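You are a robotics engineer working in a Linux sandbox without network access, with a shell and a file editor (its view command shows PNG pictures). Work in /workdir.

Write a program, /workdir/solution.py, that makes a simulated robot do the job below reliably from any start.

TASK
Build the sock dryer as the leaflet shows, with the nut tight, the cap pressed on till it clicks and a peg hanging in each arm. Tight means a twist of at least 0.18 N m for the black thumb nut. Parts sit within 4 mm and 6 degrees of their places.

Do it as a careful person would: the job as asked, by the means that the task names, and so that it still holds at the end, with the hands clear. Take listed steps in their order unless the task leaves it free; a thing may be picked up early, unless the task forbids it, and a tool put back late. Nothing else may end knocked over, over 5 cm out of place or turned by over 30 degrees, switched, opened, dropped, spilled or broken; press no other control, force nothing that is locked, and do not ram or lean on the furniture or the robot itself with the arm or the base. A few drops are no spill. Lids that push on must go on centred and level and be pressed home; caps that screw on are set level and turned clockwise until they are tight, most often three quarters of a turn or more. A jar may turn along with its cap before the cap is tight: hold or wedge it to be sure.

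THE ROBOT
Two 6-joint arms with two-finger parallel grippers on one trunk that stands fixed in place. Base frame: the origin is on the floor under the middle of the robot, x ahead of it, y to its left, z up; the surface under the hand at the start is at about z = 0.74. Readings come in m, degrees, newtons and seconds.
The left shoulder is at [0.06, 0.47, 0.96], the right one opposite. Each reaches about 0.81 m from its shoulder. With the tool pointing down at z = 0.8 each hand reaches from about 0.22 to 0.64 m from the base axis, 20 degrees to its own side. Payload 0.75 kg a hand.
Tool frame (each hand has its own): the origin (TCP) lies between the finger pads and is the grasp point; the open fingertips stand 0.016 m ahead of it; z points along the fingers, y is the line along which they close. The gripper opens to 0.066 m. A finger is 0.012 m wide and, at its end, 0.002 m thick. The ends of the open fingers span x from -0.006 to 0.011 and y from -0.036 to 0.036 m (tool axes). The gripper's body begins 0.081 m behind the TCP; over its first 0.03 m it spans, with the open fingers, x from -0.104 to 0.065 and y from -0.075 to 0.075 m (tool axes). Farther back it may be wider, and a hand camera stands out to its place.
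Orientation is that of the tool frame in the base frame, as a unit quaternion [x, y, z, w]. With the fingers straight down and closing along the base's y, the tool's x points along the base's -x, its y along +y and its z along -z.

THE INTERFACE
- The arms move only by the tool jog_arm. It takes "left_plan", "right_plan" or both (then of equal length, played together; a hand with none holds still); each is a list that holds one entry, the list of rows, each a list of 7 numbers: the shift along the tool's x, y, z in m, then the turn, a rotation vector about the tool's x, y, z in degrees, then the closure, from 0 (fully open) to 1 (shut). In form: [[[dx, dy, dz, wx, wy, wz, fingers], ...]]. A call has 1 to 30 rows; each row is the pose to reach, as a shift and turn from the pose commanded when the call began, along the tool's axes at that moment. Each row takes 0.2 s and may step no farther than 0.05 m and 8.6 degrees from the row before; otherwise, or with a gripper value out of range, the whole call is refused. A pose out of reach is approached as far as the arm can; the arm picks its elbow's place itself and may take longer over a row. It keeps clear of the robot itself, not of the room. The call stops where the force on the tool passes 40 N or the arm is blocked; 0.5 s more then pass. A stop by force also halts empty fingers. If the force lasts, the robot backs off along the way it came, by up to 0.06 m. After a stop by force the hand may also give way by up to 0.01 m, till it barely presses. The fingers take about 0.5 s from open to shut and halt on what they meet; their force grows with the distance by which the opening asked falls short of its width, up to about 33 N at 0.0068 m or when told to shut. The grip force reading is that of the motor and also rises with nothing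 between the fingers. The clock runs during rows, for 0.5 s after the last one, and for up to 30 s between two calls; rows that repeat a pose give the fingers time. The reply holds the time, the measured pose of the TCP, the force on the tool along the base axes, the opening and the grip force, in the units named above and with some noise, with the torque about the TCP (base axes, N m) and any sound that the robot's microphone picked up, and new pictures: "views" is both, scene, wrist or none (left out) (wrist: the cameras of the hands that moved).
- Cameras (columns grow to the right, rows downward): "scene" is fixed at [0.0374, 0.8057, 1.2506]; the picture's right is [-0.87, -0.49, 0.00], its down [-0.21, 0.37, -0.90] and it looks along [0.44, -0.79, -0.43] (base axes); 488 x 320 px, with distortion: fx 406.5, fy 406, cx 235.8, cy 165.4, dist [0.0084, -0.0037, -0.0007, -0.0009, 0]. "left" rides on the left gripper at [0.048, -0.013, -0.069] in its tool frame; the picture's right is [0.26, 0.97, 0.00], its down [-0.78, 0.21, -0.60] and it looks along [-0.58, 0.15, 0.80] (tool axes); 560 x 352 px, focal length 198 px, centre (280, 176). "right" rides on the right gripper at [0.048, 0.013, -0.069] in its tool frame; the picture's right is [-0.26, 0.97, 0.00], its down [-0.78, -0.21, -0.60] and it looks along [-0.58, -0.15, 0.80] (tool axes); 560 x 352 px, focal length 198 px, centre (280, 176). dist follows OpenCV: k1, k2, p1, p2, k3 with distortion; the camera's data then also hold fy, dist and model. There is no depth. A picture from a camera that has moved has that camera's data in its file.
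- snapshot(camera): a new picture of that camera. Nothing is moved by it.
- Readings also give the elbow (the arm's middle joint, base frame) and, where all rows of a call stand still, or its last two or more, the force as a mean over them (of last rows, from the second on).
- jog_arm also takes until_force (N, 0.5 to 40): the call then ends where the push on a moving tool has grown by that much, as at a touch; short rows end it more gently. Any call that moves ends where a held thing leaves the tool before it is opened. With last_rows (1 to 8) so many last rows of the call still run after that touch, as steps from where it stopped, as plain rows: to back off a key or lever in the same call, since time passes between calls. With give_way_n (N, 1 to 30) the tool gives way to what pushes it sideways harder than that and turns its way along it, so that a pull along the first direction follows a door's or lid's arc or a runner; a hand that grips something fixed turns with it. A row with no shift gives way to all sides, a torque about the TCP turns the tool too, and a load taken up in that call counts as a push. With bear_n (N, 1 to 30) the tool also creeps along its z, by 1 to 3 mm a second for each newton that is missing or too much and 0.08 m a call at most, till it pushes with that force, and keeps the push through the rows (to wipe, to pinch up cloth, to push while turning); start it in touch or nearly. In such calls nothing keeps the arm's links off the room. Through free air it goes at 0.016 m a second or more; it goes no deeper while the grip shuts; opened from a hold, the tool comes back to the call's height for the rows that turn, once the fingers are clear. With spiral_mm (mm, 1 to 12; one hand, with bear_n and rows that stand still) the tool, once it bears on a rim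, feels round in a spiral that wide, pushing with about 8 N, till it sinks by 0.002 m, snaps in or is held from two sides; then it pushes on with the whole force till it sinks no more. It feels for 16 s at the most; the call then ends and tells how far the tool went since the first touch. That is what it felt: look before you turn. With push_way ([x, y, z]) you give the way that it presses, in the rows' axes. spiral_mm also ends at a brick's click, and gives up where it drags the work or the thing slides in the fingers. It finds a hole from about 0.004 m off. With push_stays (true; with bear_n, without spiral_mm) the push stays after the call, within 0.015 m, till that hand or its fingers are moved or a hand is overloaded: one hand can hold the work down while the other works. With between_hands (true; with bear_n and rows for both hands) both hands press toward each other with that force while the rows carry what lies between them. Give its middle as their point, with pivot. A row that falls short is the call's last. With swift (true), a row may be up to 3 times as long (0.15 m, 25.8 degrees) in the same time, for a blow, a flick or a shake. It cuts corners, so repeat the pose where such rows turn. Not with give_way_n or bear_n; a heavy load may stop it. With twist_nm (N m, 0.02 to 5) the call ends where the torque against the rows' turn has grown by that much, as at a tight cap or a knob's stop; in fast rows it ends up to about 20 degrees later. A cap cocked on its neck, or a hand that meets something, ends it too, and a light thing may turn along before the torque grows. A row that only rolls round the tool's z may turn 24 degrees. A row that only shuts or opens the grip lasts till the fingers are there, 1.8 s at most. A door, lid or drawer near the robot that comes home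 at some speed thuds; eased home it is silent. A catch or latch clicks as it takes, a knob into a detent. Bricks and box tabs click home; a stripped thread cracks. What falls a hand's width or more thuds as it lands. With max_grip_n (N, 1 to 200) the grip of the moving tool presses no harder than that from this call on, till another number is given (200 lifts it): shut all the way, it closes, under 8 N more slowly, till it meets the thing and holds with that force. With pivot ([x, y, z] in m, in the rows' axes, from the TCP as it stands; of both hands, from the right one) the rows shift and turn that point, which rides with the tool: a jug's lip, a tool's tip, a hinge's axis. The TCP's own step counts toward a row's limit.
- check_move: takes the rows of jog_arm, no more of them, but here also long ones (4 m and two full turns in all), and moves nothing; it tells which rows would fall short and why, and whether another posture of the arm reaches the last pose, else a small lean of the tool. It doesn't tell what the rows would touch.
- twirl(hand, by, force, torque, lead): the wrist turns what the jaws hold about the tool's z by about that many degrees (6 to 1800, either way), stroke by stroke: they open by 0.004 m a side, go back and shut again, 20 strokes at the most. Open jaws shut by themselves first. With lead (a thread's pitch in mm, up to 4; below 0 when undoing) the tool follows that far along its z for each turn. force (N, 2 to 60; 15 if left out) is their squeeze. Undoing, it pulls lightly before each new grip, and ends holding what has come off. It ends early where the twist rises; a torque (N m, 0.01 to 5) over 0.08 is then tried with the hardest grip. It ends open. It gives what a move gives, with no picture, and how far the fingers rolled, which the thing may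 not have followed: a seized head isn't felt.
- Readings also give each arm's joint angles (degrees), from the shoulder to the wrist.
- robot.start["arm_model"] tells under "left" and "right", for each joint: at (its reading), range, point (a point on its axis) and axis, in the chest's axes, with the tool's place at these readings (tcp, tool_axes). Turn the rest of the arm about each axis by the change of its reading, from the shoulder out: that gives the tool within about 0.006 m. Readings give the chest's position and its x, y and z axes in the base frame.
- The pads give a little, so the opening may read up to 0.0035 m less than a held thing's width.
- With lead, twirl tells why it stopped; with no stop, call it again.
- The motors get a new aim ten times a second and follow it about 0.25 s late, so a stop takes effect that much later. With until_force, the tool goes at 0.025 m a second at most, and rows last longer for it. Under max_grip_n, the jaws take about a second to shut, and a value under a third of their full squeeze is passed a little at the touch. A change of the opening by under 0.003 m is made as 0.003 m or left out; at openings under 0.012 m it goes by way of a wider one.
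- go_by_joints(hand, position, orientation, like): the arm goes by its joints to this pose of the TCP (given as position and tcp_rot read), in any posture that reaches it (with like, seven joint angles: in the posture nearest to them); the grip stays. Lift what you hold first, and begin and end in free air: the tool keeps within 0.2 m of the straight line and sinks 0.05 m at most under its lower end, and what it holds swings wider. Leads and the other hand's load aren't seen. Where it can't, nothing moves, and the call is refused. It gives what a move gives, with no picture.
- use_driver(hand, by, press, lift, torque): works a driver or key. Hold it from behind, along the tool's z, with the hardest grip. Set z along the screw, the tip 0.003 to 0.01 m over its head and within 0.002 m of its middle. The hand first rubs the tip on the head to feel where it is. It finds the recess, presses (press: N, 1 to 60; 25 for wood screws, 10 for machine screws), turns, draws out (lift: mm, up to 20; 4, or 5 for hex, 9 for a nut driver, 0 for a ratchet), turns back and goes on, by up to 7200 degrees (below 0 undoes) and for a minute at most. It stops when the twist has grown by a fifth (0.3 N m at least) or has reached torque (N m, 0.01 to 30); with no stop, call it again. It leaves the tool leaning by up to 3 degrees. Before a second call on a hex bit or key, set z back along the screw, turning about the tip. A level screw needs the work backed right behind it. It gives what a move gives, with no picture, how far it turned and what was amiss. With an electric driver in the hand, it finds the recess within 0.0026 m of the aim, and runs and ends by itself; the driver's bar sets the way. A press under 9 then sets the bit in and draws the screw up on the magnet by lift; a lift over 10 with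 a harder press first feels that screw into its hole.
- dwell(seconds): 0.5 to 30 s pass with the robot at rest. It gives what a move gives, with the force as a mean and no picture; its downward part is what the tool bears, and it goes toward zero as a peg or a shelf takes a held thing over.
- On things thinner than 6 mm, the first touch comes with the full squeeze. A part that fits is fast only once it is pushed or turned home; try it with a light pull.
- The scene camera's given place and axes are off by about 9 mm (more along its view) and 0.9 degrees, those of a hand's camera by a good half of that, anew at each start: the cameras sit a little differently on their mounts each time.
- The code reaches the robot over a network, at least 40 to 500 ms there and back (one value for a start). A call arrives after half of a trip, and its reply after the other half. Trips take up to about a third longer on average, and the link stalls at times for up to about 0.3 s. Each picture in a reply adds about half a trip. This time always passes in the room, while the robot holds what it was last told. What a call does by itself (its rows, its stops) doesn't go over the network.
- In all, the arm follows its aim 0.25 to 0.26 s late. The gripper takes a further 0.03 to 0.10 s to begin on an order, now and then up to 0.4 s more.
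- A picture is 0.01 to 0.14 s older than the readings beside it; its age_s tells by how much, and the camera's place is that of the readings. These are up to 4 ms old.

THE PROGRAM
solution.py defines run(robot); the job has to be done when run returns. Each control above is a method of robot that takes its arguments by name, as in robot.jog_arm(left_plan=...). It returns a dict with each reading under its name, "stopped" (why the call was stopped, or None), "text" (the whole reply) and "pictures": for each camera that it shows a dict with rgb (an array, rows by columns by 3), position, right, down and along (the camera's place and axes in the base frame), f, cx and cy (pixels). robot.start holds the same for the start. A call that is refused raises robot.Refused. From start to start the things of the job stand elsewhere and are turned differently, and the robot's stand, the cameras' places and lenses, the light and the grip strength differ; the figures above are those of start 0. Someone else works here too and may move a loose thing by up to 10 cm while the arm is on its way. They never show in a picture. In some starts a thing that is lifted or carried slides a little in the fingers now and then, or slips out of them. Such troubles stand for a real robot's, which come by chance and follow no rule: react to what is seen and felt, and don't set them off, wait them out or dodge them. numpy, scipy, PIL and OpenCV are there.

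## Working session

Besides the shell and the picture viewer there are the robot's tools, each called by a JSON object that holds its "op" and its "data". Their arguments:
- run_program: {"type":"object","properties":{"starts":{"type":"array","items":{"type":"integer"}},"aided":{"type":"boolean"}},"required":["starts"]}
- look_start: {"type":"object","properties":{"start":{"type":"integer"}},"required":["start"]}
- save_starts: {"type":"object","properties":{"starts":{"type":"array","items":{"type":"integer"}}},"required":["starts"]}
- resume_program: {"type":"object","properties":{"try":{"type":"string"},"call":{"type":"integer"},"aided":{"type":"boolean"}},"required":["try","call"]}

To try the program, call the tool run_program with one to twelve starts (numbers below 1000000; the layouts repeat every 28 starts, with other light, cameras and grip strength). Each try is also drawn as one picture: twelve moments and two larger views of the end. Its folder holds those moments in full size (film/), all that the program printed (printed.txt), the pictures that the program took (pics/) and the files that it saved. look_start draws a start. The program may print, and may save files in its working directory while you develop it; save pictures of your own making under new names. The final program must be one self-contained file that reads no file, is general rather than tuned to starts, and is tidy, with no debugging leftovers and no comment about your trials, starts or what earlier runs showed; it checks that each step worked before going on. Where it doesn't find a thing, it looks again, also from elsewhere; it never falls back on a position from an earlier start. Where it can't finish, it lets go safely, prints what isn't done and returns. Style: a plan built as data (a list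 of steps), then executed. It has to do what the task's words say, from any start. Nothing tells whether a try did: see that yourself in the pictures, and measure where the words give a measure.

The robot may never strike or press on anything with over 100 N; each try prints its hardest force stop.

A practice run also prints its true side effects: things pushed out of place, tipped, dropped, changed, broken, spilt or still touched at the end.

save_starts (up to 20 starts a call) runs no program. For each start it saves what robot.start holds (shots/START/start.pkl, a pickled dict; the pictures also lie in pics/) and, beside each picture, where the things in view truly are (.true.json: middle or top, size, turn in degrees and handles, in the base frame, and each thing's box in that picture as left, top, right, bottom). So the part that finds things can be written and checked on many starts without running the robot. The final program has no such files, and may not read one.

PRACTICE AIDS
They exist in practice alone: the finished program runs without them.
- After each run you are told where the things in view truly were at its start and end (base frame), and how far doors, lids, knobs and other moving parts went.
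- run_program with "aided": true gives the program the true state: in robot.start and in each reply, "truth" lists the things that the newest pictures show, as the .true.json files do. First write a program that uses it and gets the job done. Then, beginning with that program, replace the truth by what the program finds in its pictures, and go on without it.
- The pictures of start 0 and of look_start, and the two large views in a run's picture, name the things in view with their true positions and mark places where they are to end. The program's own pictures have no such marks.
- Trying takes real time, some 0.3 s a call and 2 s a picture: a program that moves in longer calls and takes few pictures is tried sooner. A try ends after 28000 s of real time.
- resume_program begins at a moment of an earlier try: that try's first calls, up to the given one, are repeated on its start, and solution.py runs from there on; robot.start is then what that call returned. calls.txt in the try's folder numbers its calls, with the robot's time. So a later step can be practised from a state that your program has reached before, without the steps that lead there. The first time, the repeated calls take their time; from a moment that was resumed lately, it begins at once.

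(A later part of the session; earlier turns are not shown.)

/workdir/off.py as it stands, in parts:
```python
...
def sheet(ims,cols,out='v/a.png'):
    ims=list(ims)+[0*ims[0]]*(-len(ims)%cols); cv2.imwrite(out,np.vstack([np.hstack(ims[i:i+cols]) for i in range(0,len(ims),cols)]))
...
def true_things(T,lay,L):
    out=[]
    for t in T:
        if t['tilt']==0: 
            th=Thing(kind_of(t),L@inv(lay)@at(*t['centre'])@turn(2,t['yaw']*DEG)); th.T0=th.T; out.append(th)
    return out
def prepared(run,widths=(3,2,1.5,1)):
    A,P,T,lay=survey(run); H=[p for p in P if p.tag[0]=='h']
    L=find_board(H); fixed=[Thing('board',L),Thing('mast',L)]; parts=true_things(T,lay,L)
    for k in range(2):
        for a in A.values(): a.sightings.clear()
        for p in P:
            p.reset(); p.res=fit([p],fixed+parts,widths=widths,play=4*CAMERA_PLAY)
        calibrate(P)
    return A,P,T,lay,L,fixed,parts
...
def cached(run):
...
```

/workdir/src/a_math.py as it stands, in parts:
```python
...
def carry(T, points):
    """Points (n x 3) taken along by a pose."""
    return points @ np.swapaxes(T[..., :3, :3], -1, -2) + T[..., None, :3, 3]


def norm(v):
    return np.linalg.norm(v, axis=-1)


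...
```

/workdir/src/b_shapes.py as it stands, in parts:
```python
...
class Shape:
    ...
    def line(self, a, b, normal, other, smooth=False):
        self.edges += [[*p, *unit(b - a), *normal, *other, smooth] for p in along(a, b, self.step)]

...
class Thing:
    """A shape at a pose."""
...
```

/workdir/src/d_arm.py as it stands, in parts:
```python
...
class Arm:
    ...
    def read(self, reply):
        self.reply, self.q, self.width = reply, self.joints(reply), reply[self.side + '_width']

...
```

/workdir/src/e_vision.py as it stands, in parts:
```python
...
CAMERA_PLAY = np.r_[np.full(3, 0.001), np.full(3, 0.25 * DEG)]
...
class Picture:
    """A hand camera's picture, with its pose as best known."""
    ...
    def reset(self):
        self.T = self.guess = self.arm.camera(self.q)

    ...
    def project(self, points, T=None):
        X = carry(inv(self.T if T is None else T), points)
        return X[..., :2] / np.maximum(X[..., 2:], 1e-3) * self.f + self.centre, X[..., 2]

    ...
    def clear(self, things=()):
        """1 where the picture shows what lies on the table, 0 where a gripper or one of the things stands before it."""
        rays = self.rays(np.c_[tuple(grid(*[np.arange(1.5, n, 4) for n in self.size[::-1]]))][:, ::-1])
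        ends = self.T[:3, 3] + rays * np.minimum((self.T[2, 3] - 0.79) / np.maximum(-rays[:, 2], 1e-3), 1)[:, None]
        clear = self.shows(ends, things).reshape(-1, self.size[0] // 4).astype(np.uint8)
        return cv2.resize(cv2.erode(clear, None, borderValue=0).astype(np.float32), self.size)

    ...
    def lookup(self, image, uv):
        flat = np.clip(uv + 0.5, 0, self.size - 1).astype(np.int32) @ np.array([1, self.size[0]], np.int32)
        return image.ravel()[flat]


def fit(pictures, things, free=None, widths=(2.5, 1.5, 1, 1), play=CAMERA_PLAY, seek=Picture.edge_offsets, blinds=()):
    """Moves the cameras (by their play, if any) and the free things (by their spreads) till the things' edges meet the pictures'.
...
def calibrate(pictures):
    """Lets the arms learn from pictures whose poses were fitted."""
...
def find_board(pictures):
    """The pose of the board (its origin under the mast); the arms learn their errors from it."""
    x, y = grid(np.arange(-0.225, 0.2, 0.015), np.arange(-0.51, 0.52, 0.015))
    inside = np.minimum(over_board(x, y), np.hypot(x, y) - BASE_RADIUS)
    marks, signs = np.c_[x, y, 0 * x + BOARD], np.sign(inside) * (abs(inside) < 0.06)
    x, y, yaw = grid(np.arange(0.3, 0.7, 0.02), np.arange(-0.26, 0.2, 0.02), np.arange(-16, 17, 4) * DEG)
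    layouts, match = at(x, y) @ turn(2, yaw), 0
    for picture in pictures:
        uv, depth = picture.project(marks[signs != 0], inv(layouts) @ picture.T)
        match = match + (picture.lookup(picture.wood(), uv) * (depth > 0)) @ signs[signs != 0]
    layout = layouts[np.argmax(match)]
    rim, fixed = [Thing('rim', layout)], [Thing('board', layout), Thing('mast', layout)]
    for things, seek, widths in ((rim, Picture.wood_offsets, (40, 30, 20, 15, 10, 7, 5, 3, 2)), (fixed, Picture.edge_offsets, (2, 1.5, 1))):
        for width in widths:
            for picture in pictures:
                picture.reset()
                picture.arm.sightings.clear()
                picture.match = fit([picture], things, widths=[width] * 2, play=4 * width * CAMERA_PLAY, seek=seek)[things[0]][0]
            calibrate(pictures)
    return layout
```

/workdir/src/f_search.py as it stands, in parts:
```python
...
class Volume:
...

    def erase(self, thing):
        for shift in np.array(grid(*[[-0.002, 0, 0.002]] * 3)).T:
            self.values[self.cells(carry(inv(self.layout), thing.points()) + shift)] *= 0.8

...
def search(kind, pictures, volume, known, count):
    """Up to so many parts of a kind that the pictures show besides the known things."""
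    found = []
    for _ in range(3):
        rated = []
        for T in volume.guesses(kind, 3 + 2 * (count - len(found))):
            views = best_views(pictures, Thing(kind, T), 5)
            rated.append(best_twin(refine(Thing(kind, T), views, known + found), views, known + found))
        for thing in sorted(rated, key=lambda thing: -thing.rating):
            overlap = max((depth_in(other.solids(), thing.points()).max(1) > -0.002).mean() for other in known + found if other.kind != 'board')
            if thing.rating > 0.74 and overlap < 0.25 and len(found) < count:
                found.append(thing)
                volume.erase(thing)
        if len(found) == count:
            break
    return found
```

View /workdir/v/a.png

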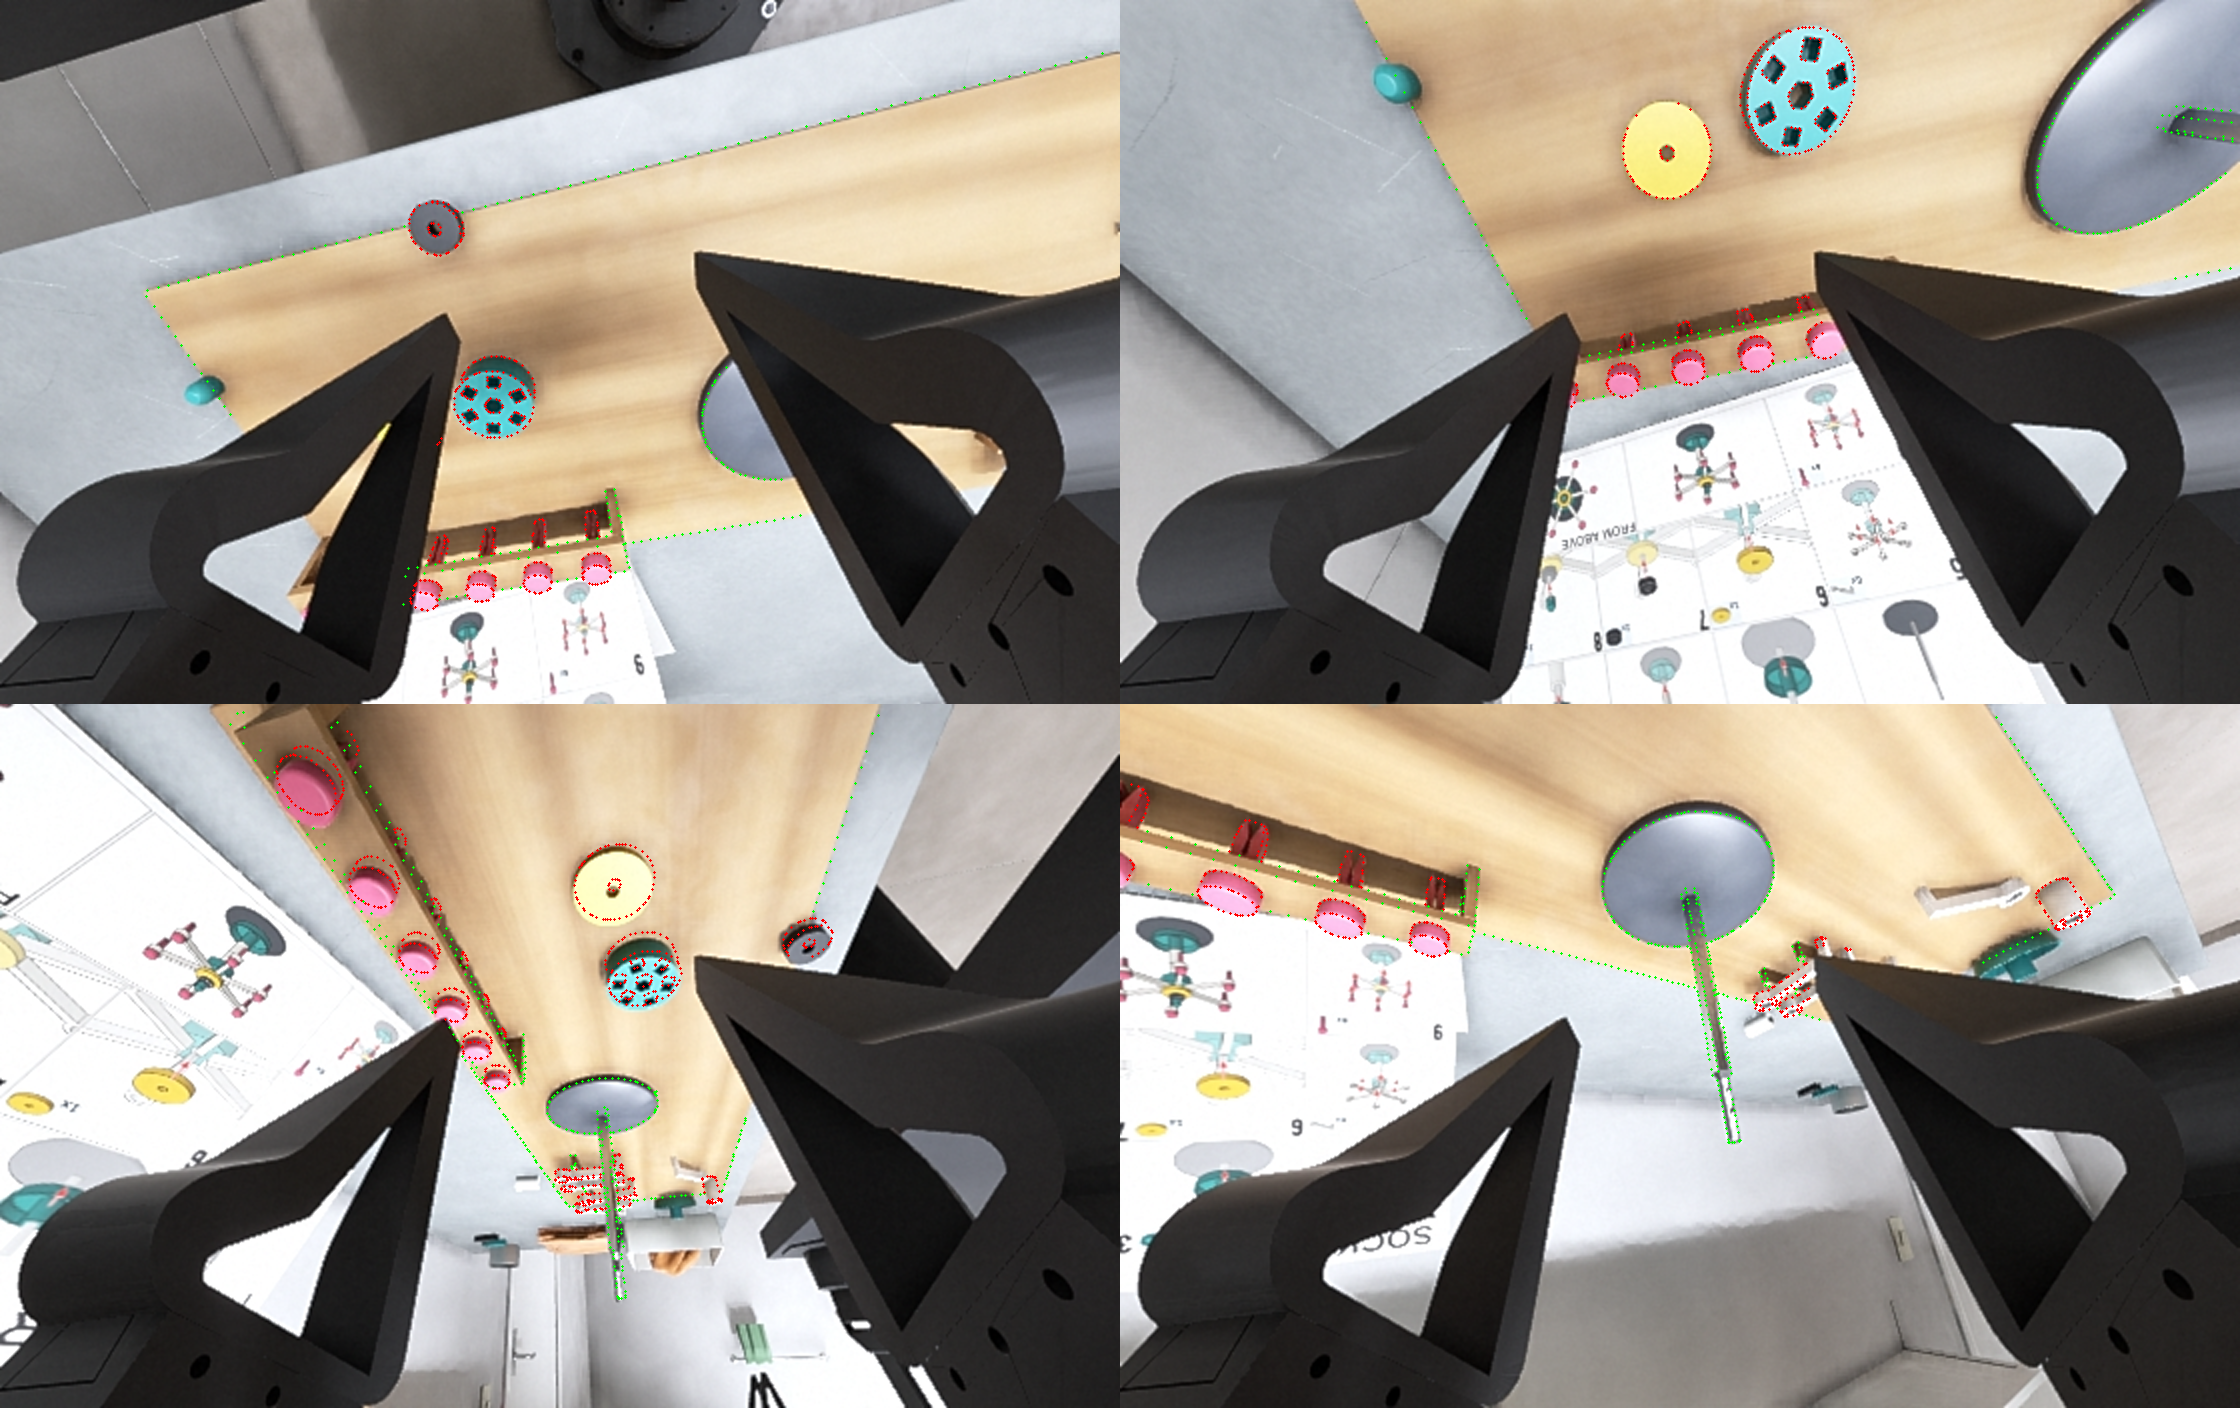

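```bash
cd /workdir && python3 - <<'E'
s=open('src/e_vision.py').read()
i=s.index("    layout = layouts[np.argmax(match)]")
s=s[:i]+'''    return layouts[np.argmax(match)]


def align(pictures, layout, reach):
    """Learns the arms' errors afresh from where the pictures show the board; they may be some pixels (reach) off."""
    rim, fixed = [Thing('rim', layout)], [Thing('board', layout), Thing('mast', layout)]
    rounds = [(rim, Picture.wood_offsets, width) for width in (40, 30, 20, 15, 10, 7, 5, 4, 3, 2) if width <= reach]
    for things, seek, width in rounds + [(fixed, Picture.edge_offsets, width) for width in (2, 2, 1.5, 1)]:
        for picture in pictures:
            picture.reset()
            picture.arm.sightings.clear()
            picture.match = fit([picture], things, widths=[width] * 2, play=4 * width * CAMERA_PLAY, seek=seek)[things[0]][0]
        calibrate(pictures)
'''
s=s.replace("The pose of the board (its origin under the mast); the arms learn their errors from it.","The rough pose of the board; from then on it defines the frame that the arms are calibrated in.")
open('src/e_vision.py','w').write(s)
s=open('src/f_search.py').read()
s=s.replace("""    found = []
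    for _ in range(3):
        rated = []
""","""    found, patience = [], 3
    while len(found) < count and patience:
        rated, patience = [], patience - 1
""").replace("""                found.append(thing)
                volume.erase(thing)
        if len(found) == count:
            break
""","""                found.append(thing)
                volume.erase(thing)
                patience = 3
            elif thing.rating < 0.5:
                volume.erase(thing, 0.98)
""").replace("def erase(self, thing):","def erase(self, thing, fading=0.8):").replace("*= 0.8\n","*= fading\n")
open('src/f_search.py','w').write(s)
s=open('off.py').read()
s=s.replace("L=find_board(H); fixed=[Thing('board',L),Thing('mast',L)]; parts=true_things(T,lay,L)\n    for k in range(2):","L=find_board(H); align(H,L,40); align(P,L,7); fixed=[Thing('board',L),Thing('mast',L)]; parts=true_things(T,lay,L)\n    print(run,'match',np.round(np.sort([p.match for p in P])[:6],2))\n    for k in range(0):")
open('off.py','w').write(s)
E
rm runs/*/cal.pkl; export OMP_NUM_THREADS=1 OPENBLAS_NUM_THREADS=1; (python3 t17.py 0,19,20,7,10,11 > o1.txt &  python3 t17.py 13,16,22,23,25,26,27 >o2.txt; wait); cat o1.txt o2.txt
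```

```text
011_start0 match [0.76 0.79 0.8  0.81 0.82 0.82]
011_start0 12 dish:0.94/1 hub:0.95/2 disc:0.95/- arm:0.93/1 arm:0.92/0 arm:0.85/2 arm:0.79/1 arm:0.93/1 arm:0.87/1 sleeve:0.88/1 sleeve:0.81/1 nut:0.93/- cap:0.89/-
011_start19 match [0.64 0.73 0.77 0.8  0.8  0.82]
011_start19 11 dish:0.82/1 hub:0.86/1 disc:0.92/1 arm:0.93/1 arm:0.81/4 arm:0.78/1 arm:0.76/1 arm:0.76/1 arm:0.74/1 sleeve:0.90/2 sleeve:0.88/1 nut:0.92/- cap:0.83/-
011_start20 match [0.72 0.75 0.75 0.75 0.77 0.78]
011_start20 10 dish:0.90/1 hub:0.95/1 disc:0.91/1 arm:0.94/1 arm:0.94/0 arm:0.93/1 arm:0.93/0 arm:0.91/1 arm:0.80/2 sleeve:0.86/1 sleeve:0.77/1 nut:0.90/1 cap:0.79/-
012_start10 match [0.68 0.74 0.75 0.78 0.79 0.8 ]
012_start10 15 dish:0.86/1 hub:0.93/2 disc:0.85/- arm:0.95/1 arm:0.95/1 arm:0.91/2 arm:0.93/1 arm:0.93/1 arm:0.91/0 sleeve:0.83/1 sleeve:0.76/1 nut:0.89/- cap:0.81/-
012_start11 match [0.72 0.73 0.76 0.77 0.77 0.78]
012_start11 14 dish:0.87/1 hub:0.95/2 disc:0.92/1 arm:0.94/1 arm:0.92/2 arm:0.83/1 arm:0.80/2 arm:0.77/3 arm:0.84/3 sleeve:0.87/1 sleeve:0.80/1 nut:0.90/- cap:0.89/-
012_start7 match [0.75 0.76 0.76 0.76 0.79 0.79]
012_start7 11 dish:0.91/1 hub:0.95/2 disc:0.85/- arm:0.95/0 arm:0.91/1 arm:0.91/0 arm:0.89/1 arm:0.84/1 arm:0.80/1 sleeve:0.90/1 sleeve:0.87/1 nut:0.91/- cap:0.83/-
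012_start13 match [0.71 0.73 0.74 0.75 0.76 0.77]
012_start13 13 dish:0.88/1 hub:0.98/2 disc:0.81/1 arm:0.96/2 arm:0.90/1 arm:0.79/2 arm:0.93/1 arm:0.89/1 arm:0.84/0 sleeve:0.77/1 sleeve:0.77/1 nut:0.81/- cap:0.88/-
012_start16 match [0.62 0.7  0.7  0.71 0.73 0.73]
012_start16 13 dish:0.83/1 hub:0.93/1 disc:0.88/- arm:0.95/0 arm:0.92/1 arm:0.92/1 arm:0.89/2 arm:0.87/2 arm:0.84/2 sleeve:0.82/1 sleeve:0.80/1 nut:0.84/- cap:0.78/-
012_start22 match [0.78 0.79 0.79 0.8  0.82 0.83]
012_start22 17 dish:0.88/1 hub:0.93/1 disc:0.94/- arm:0.90/1 arm:0.86/2 arm:0.82/2 arm:0.90/1 arm:0.90/0 arm:0.94/1 sleeve:0.81/2 sleeve:0.83/2 nut:0.92/- cap:0.90/-
012_start23 match [0.67 0.68 0.69 0.72 0.75 0.79]
012_start23 14 MISSING 1 dish hub:0.88/1 disc:0.91/2 arm:0.89/1 arm:0.87/2 arm:0.85/1 arm:0.85/2 arm:0.83/2 arm:0.83/3 sleeve:0.82/1 sleeve:0.75/1 nut:0.90/- cap:0.87/-
012_start25 match [0.71 0.71 0.72 0.73 0.73 0.74]
012_start25 14 dish:0.76/1 hub:0.97/1 disc:0.94/- arm:0.93/0 arm:0.92/1 arm:0.87/1 arm:0.86/1 arm:0.84/2 arm:0.85/1 sleeve:0.85/2 sleeve:0.75/1 nut:0.90/- MISSING 1 cap
012_start26 match [0.58 0.68 0.72 0.72 0.72 0.73]
012_start26 16 dish:0.79/1 hub:0.85/1 disc:0.91/- arm:0.92/2 arm:0.87/1 arm:0.87/2 arm:0.84/1 arm:0.82/1 MISSING 1 arm sleeve:0.79/1 sleeve:0.75/1 nut:0.89/- cap:0.81/-
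012_start27 match [0.72 0.74 0.75 0.75 0.75 0.79]
012_start27 13 dish:0.89/1 hub:0.94/2 disc:0.92/- arm:0.95/1 arm:0.87/2 arm:0.83/2 arm:0.93/2 arm:0.84/0 arm:0.84/1 sleeve:0.88/1 sleeve:0.79/2 nut:0.95/- cap:0.85/-
```

```bash
cd /workdir && cat > t21.py <<'E'
exec(open('off.py').read())
ims=[]
for run in ['011_start0','012_start7','012_start26','011_start20','012_start23','012_start27']:
    A,P,T,lay,L,fixed,parts=cached(run)
    x,y=np.meshgrid(np.arange(.55,-.35,-.002),np.arange(.95,-.75,-.002),indexing='ij'); pts=carry(L,np.c_[x.ravel(),y.ravel(),0*x.ravel()+.74])
    best=np.full(len(pts),1e9); out=np.zeros((len(pts),3),np.uint8)
    for p in P:
        if p.tag[0]!='h': continue
        uv,z=p.project(pts); ok=(z>0)&(uv>2).all(1)&(uv<p.size-3).all(1)&(p.lookup(p.clear(),uv)>.9); d=norm(pts[:,:2]-p.T[:2,3]); m=ok&(d<best); best[m]=d[m]
        out[m]=p.rgb[(uv[m,1]+.5).astype(int),(uv[m,0]+.5).astype(int),::-1]
    im=out.reshape(*x.shape,3).copy()
    for g in np.arange(-.7,.95,.1): cv2.line(im,(int((.95-g)/.002),0),(int((.95-g)/.002),999),(0,0,255),1); cv2.putText(im,f'{g:.1f}',(int((.95-g)/.002)+2,12),0,.4,(0,255,255))
    for g in np.arange(-.3,.55,.1): cv2.line(im,(0,int((.55-g)/.002)),(999,int((.55-g)/.002)),(0,0,255),1); cv2.putText(im,f'{g:.1f}',(2,int((.55-g)/.002)-2),0,.4,(0,255,255))
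    ims.append(im)
sheet(ims,2)
E
python3 t21.py
```

```text
(no output)
```

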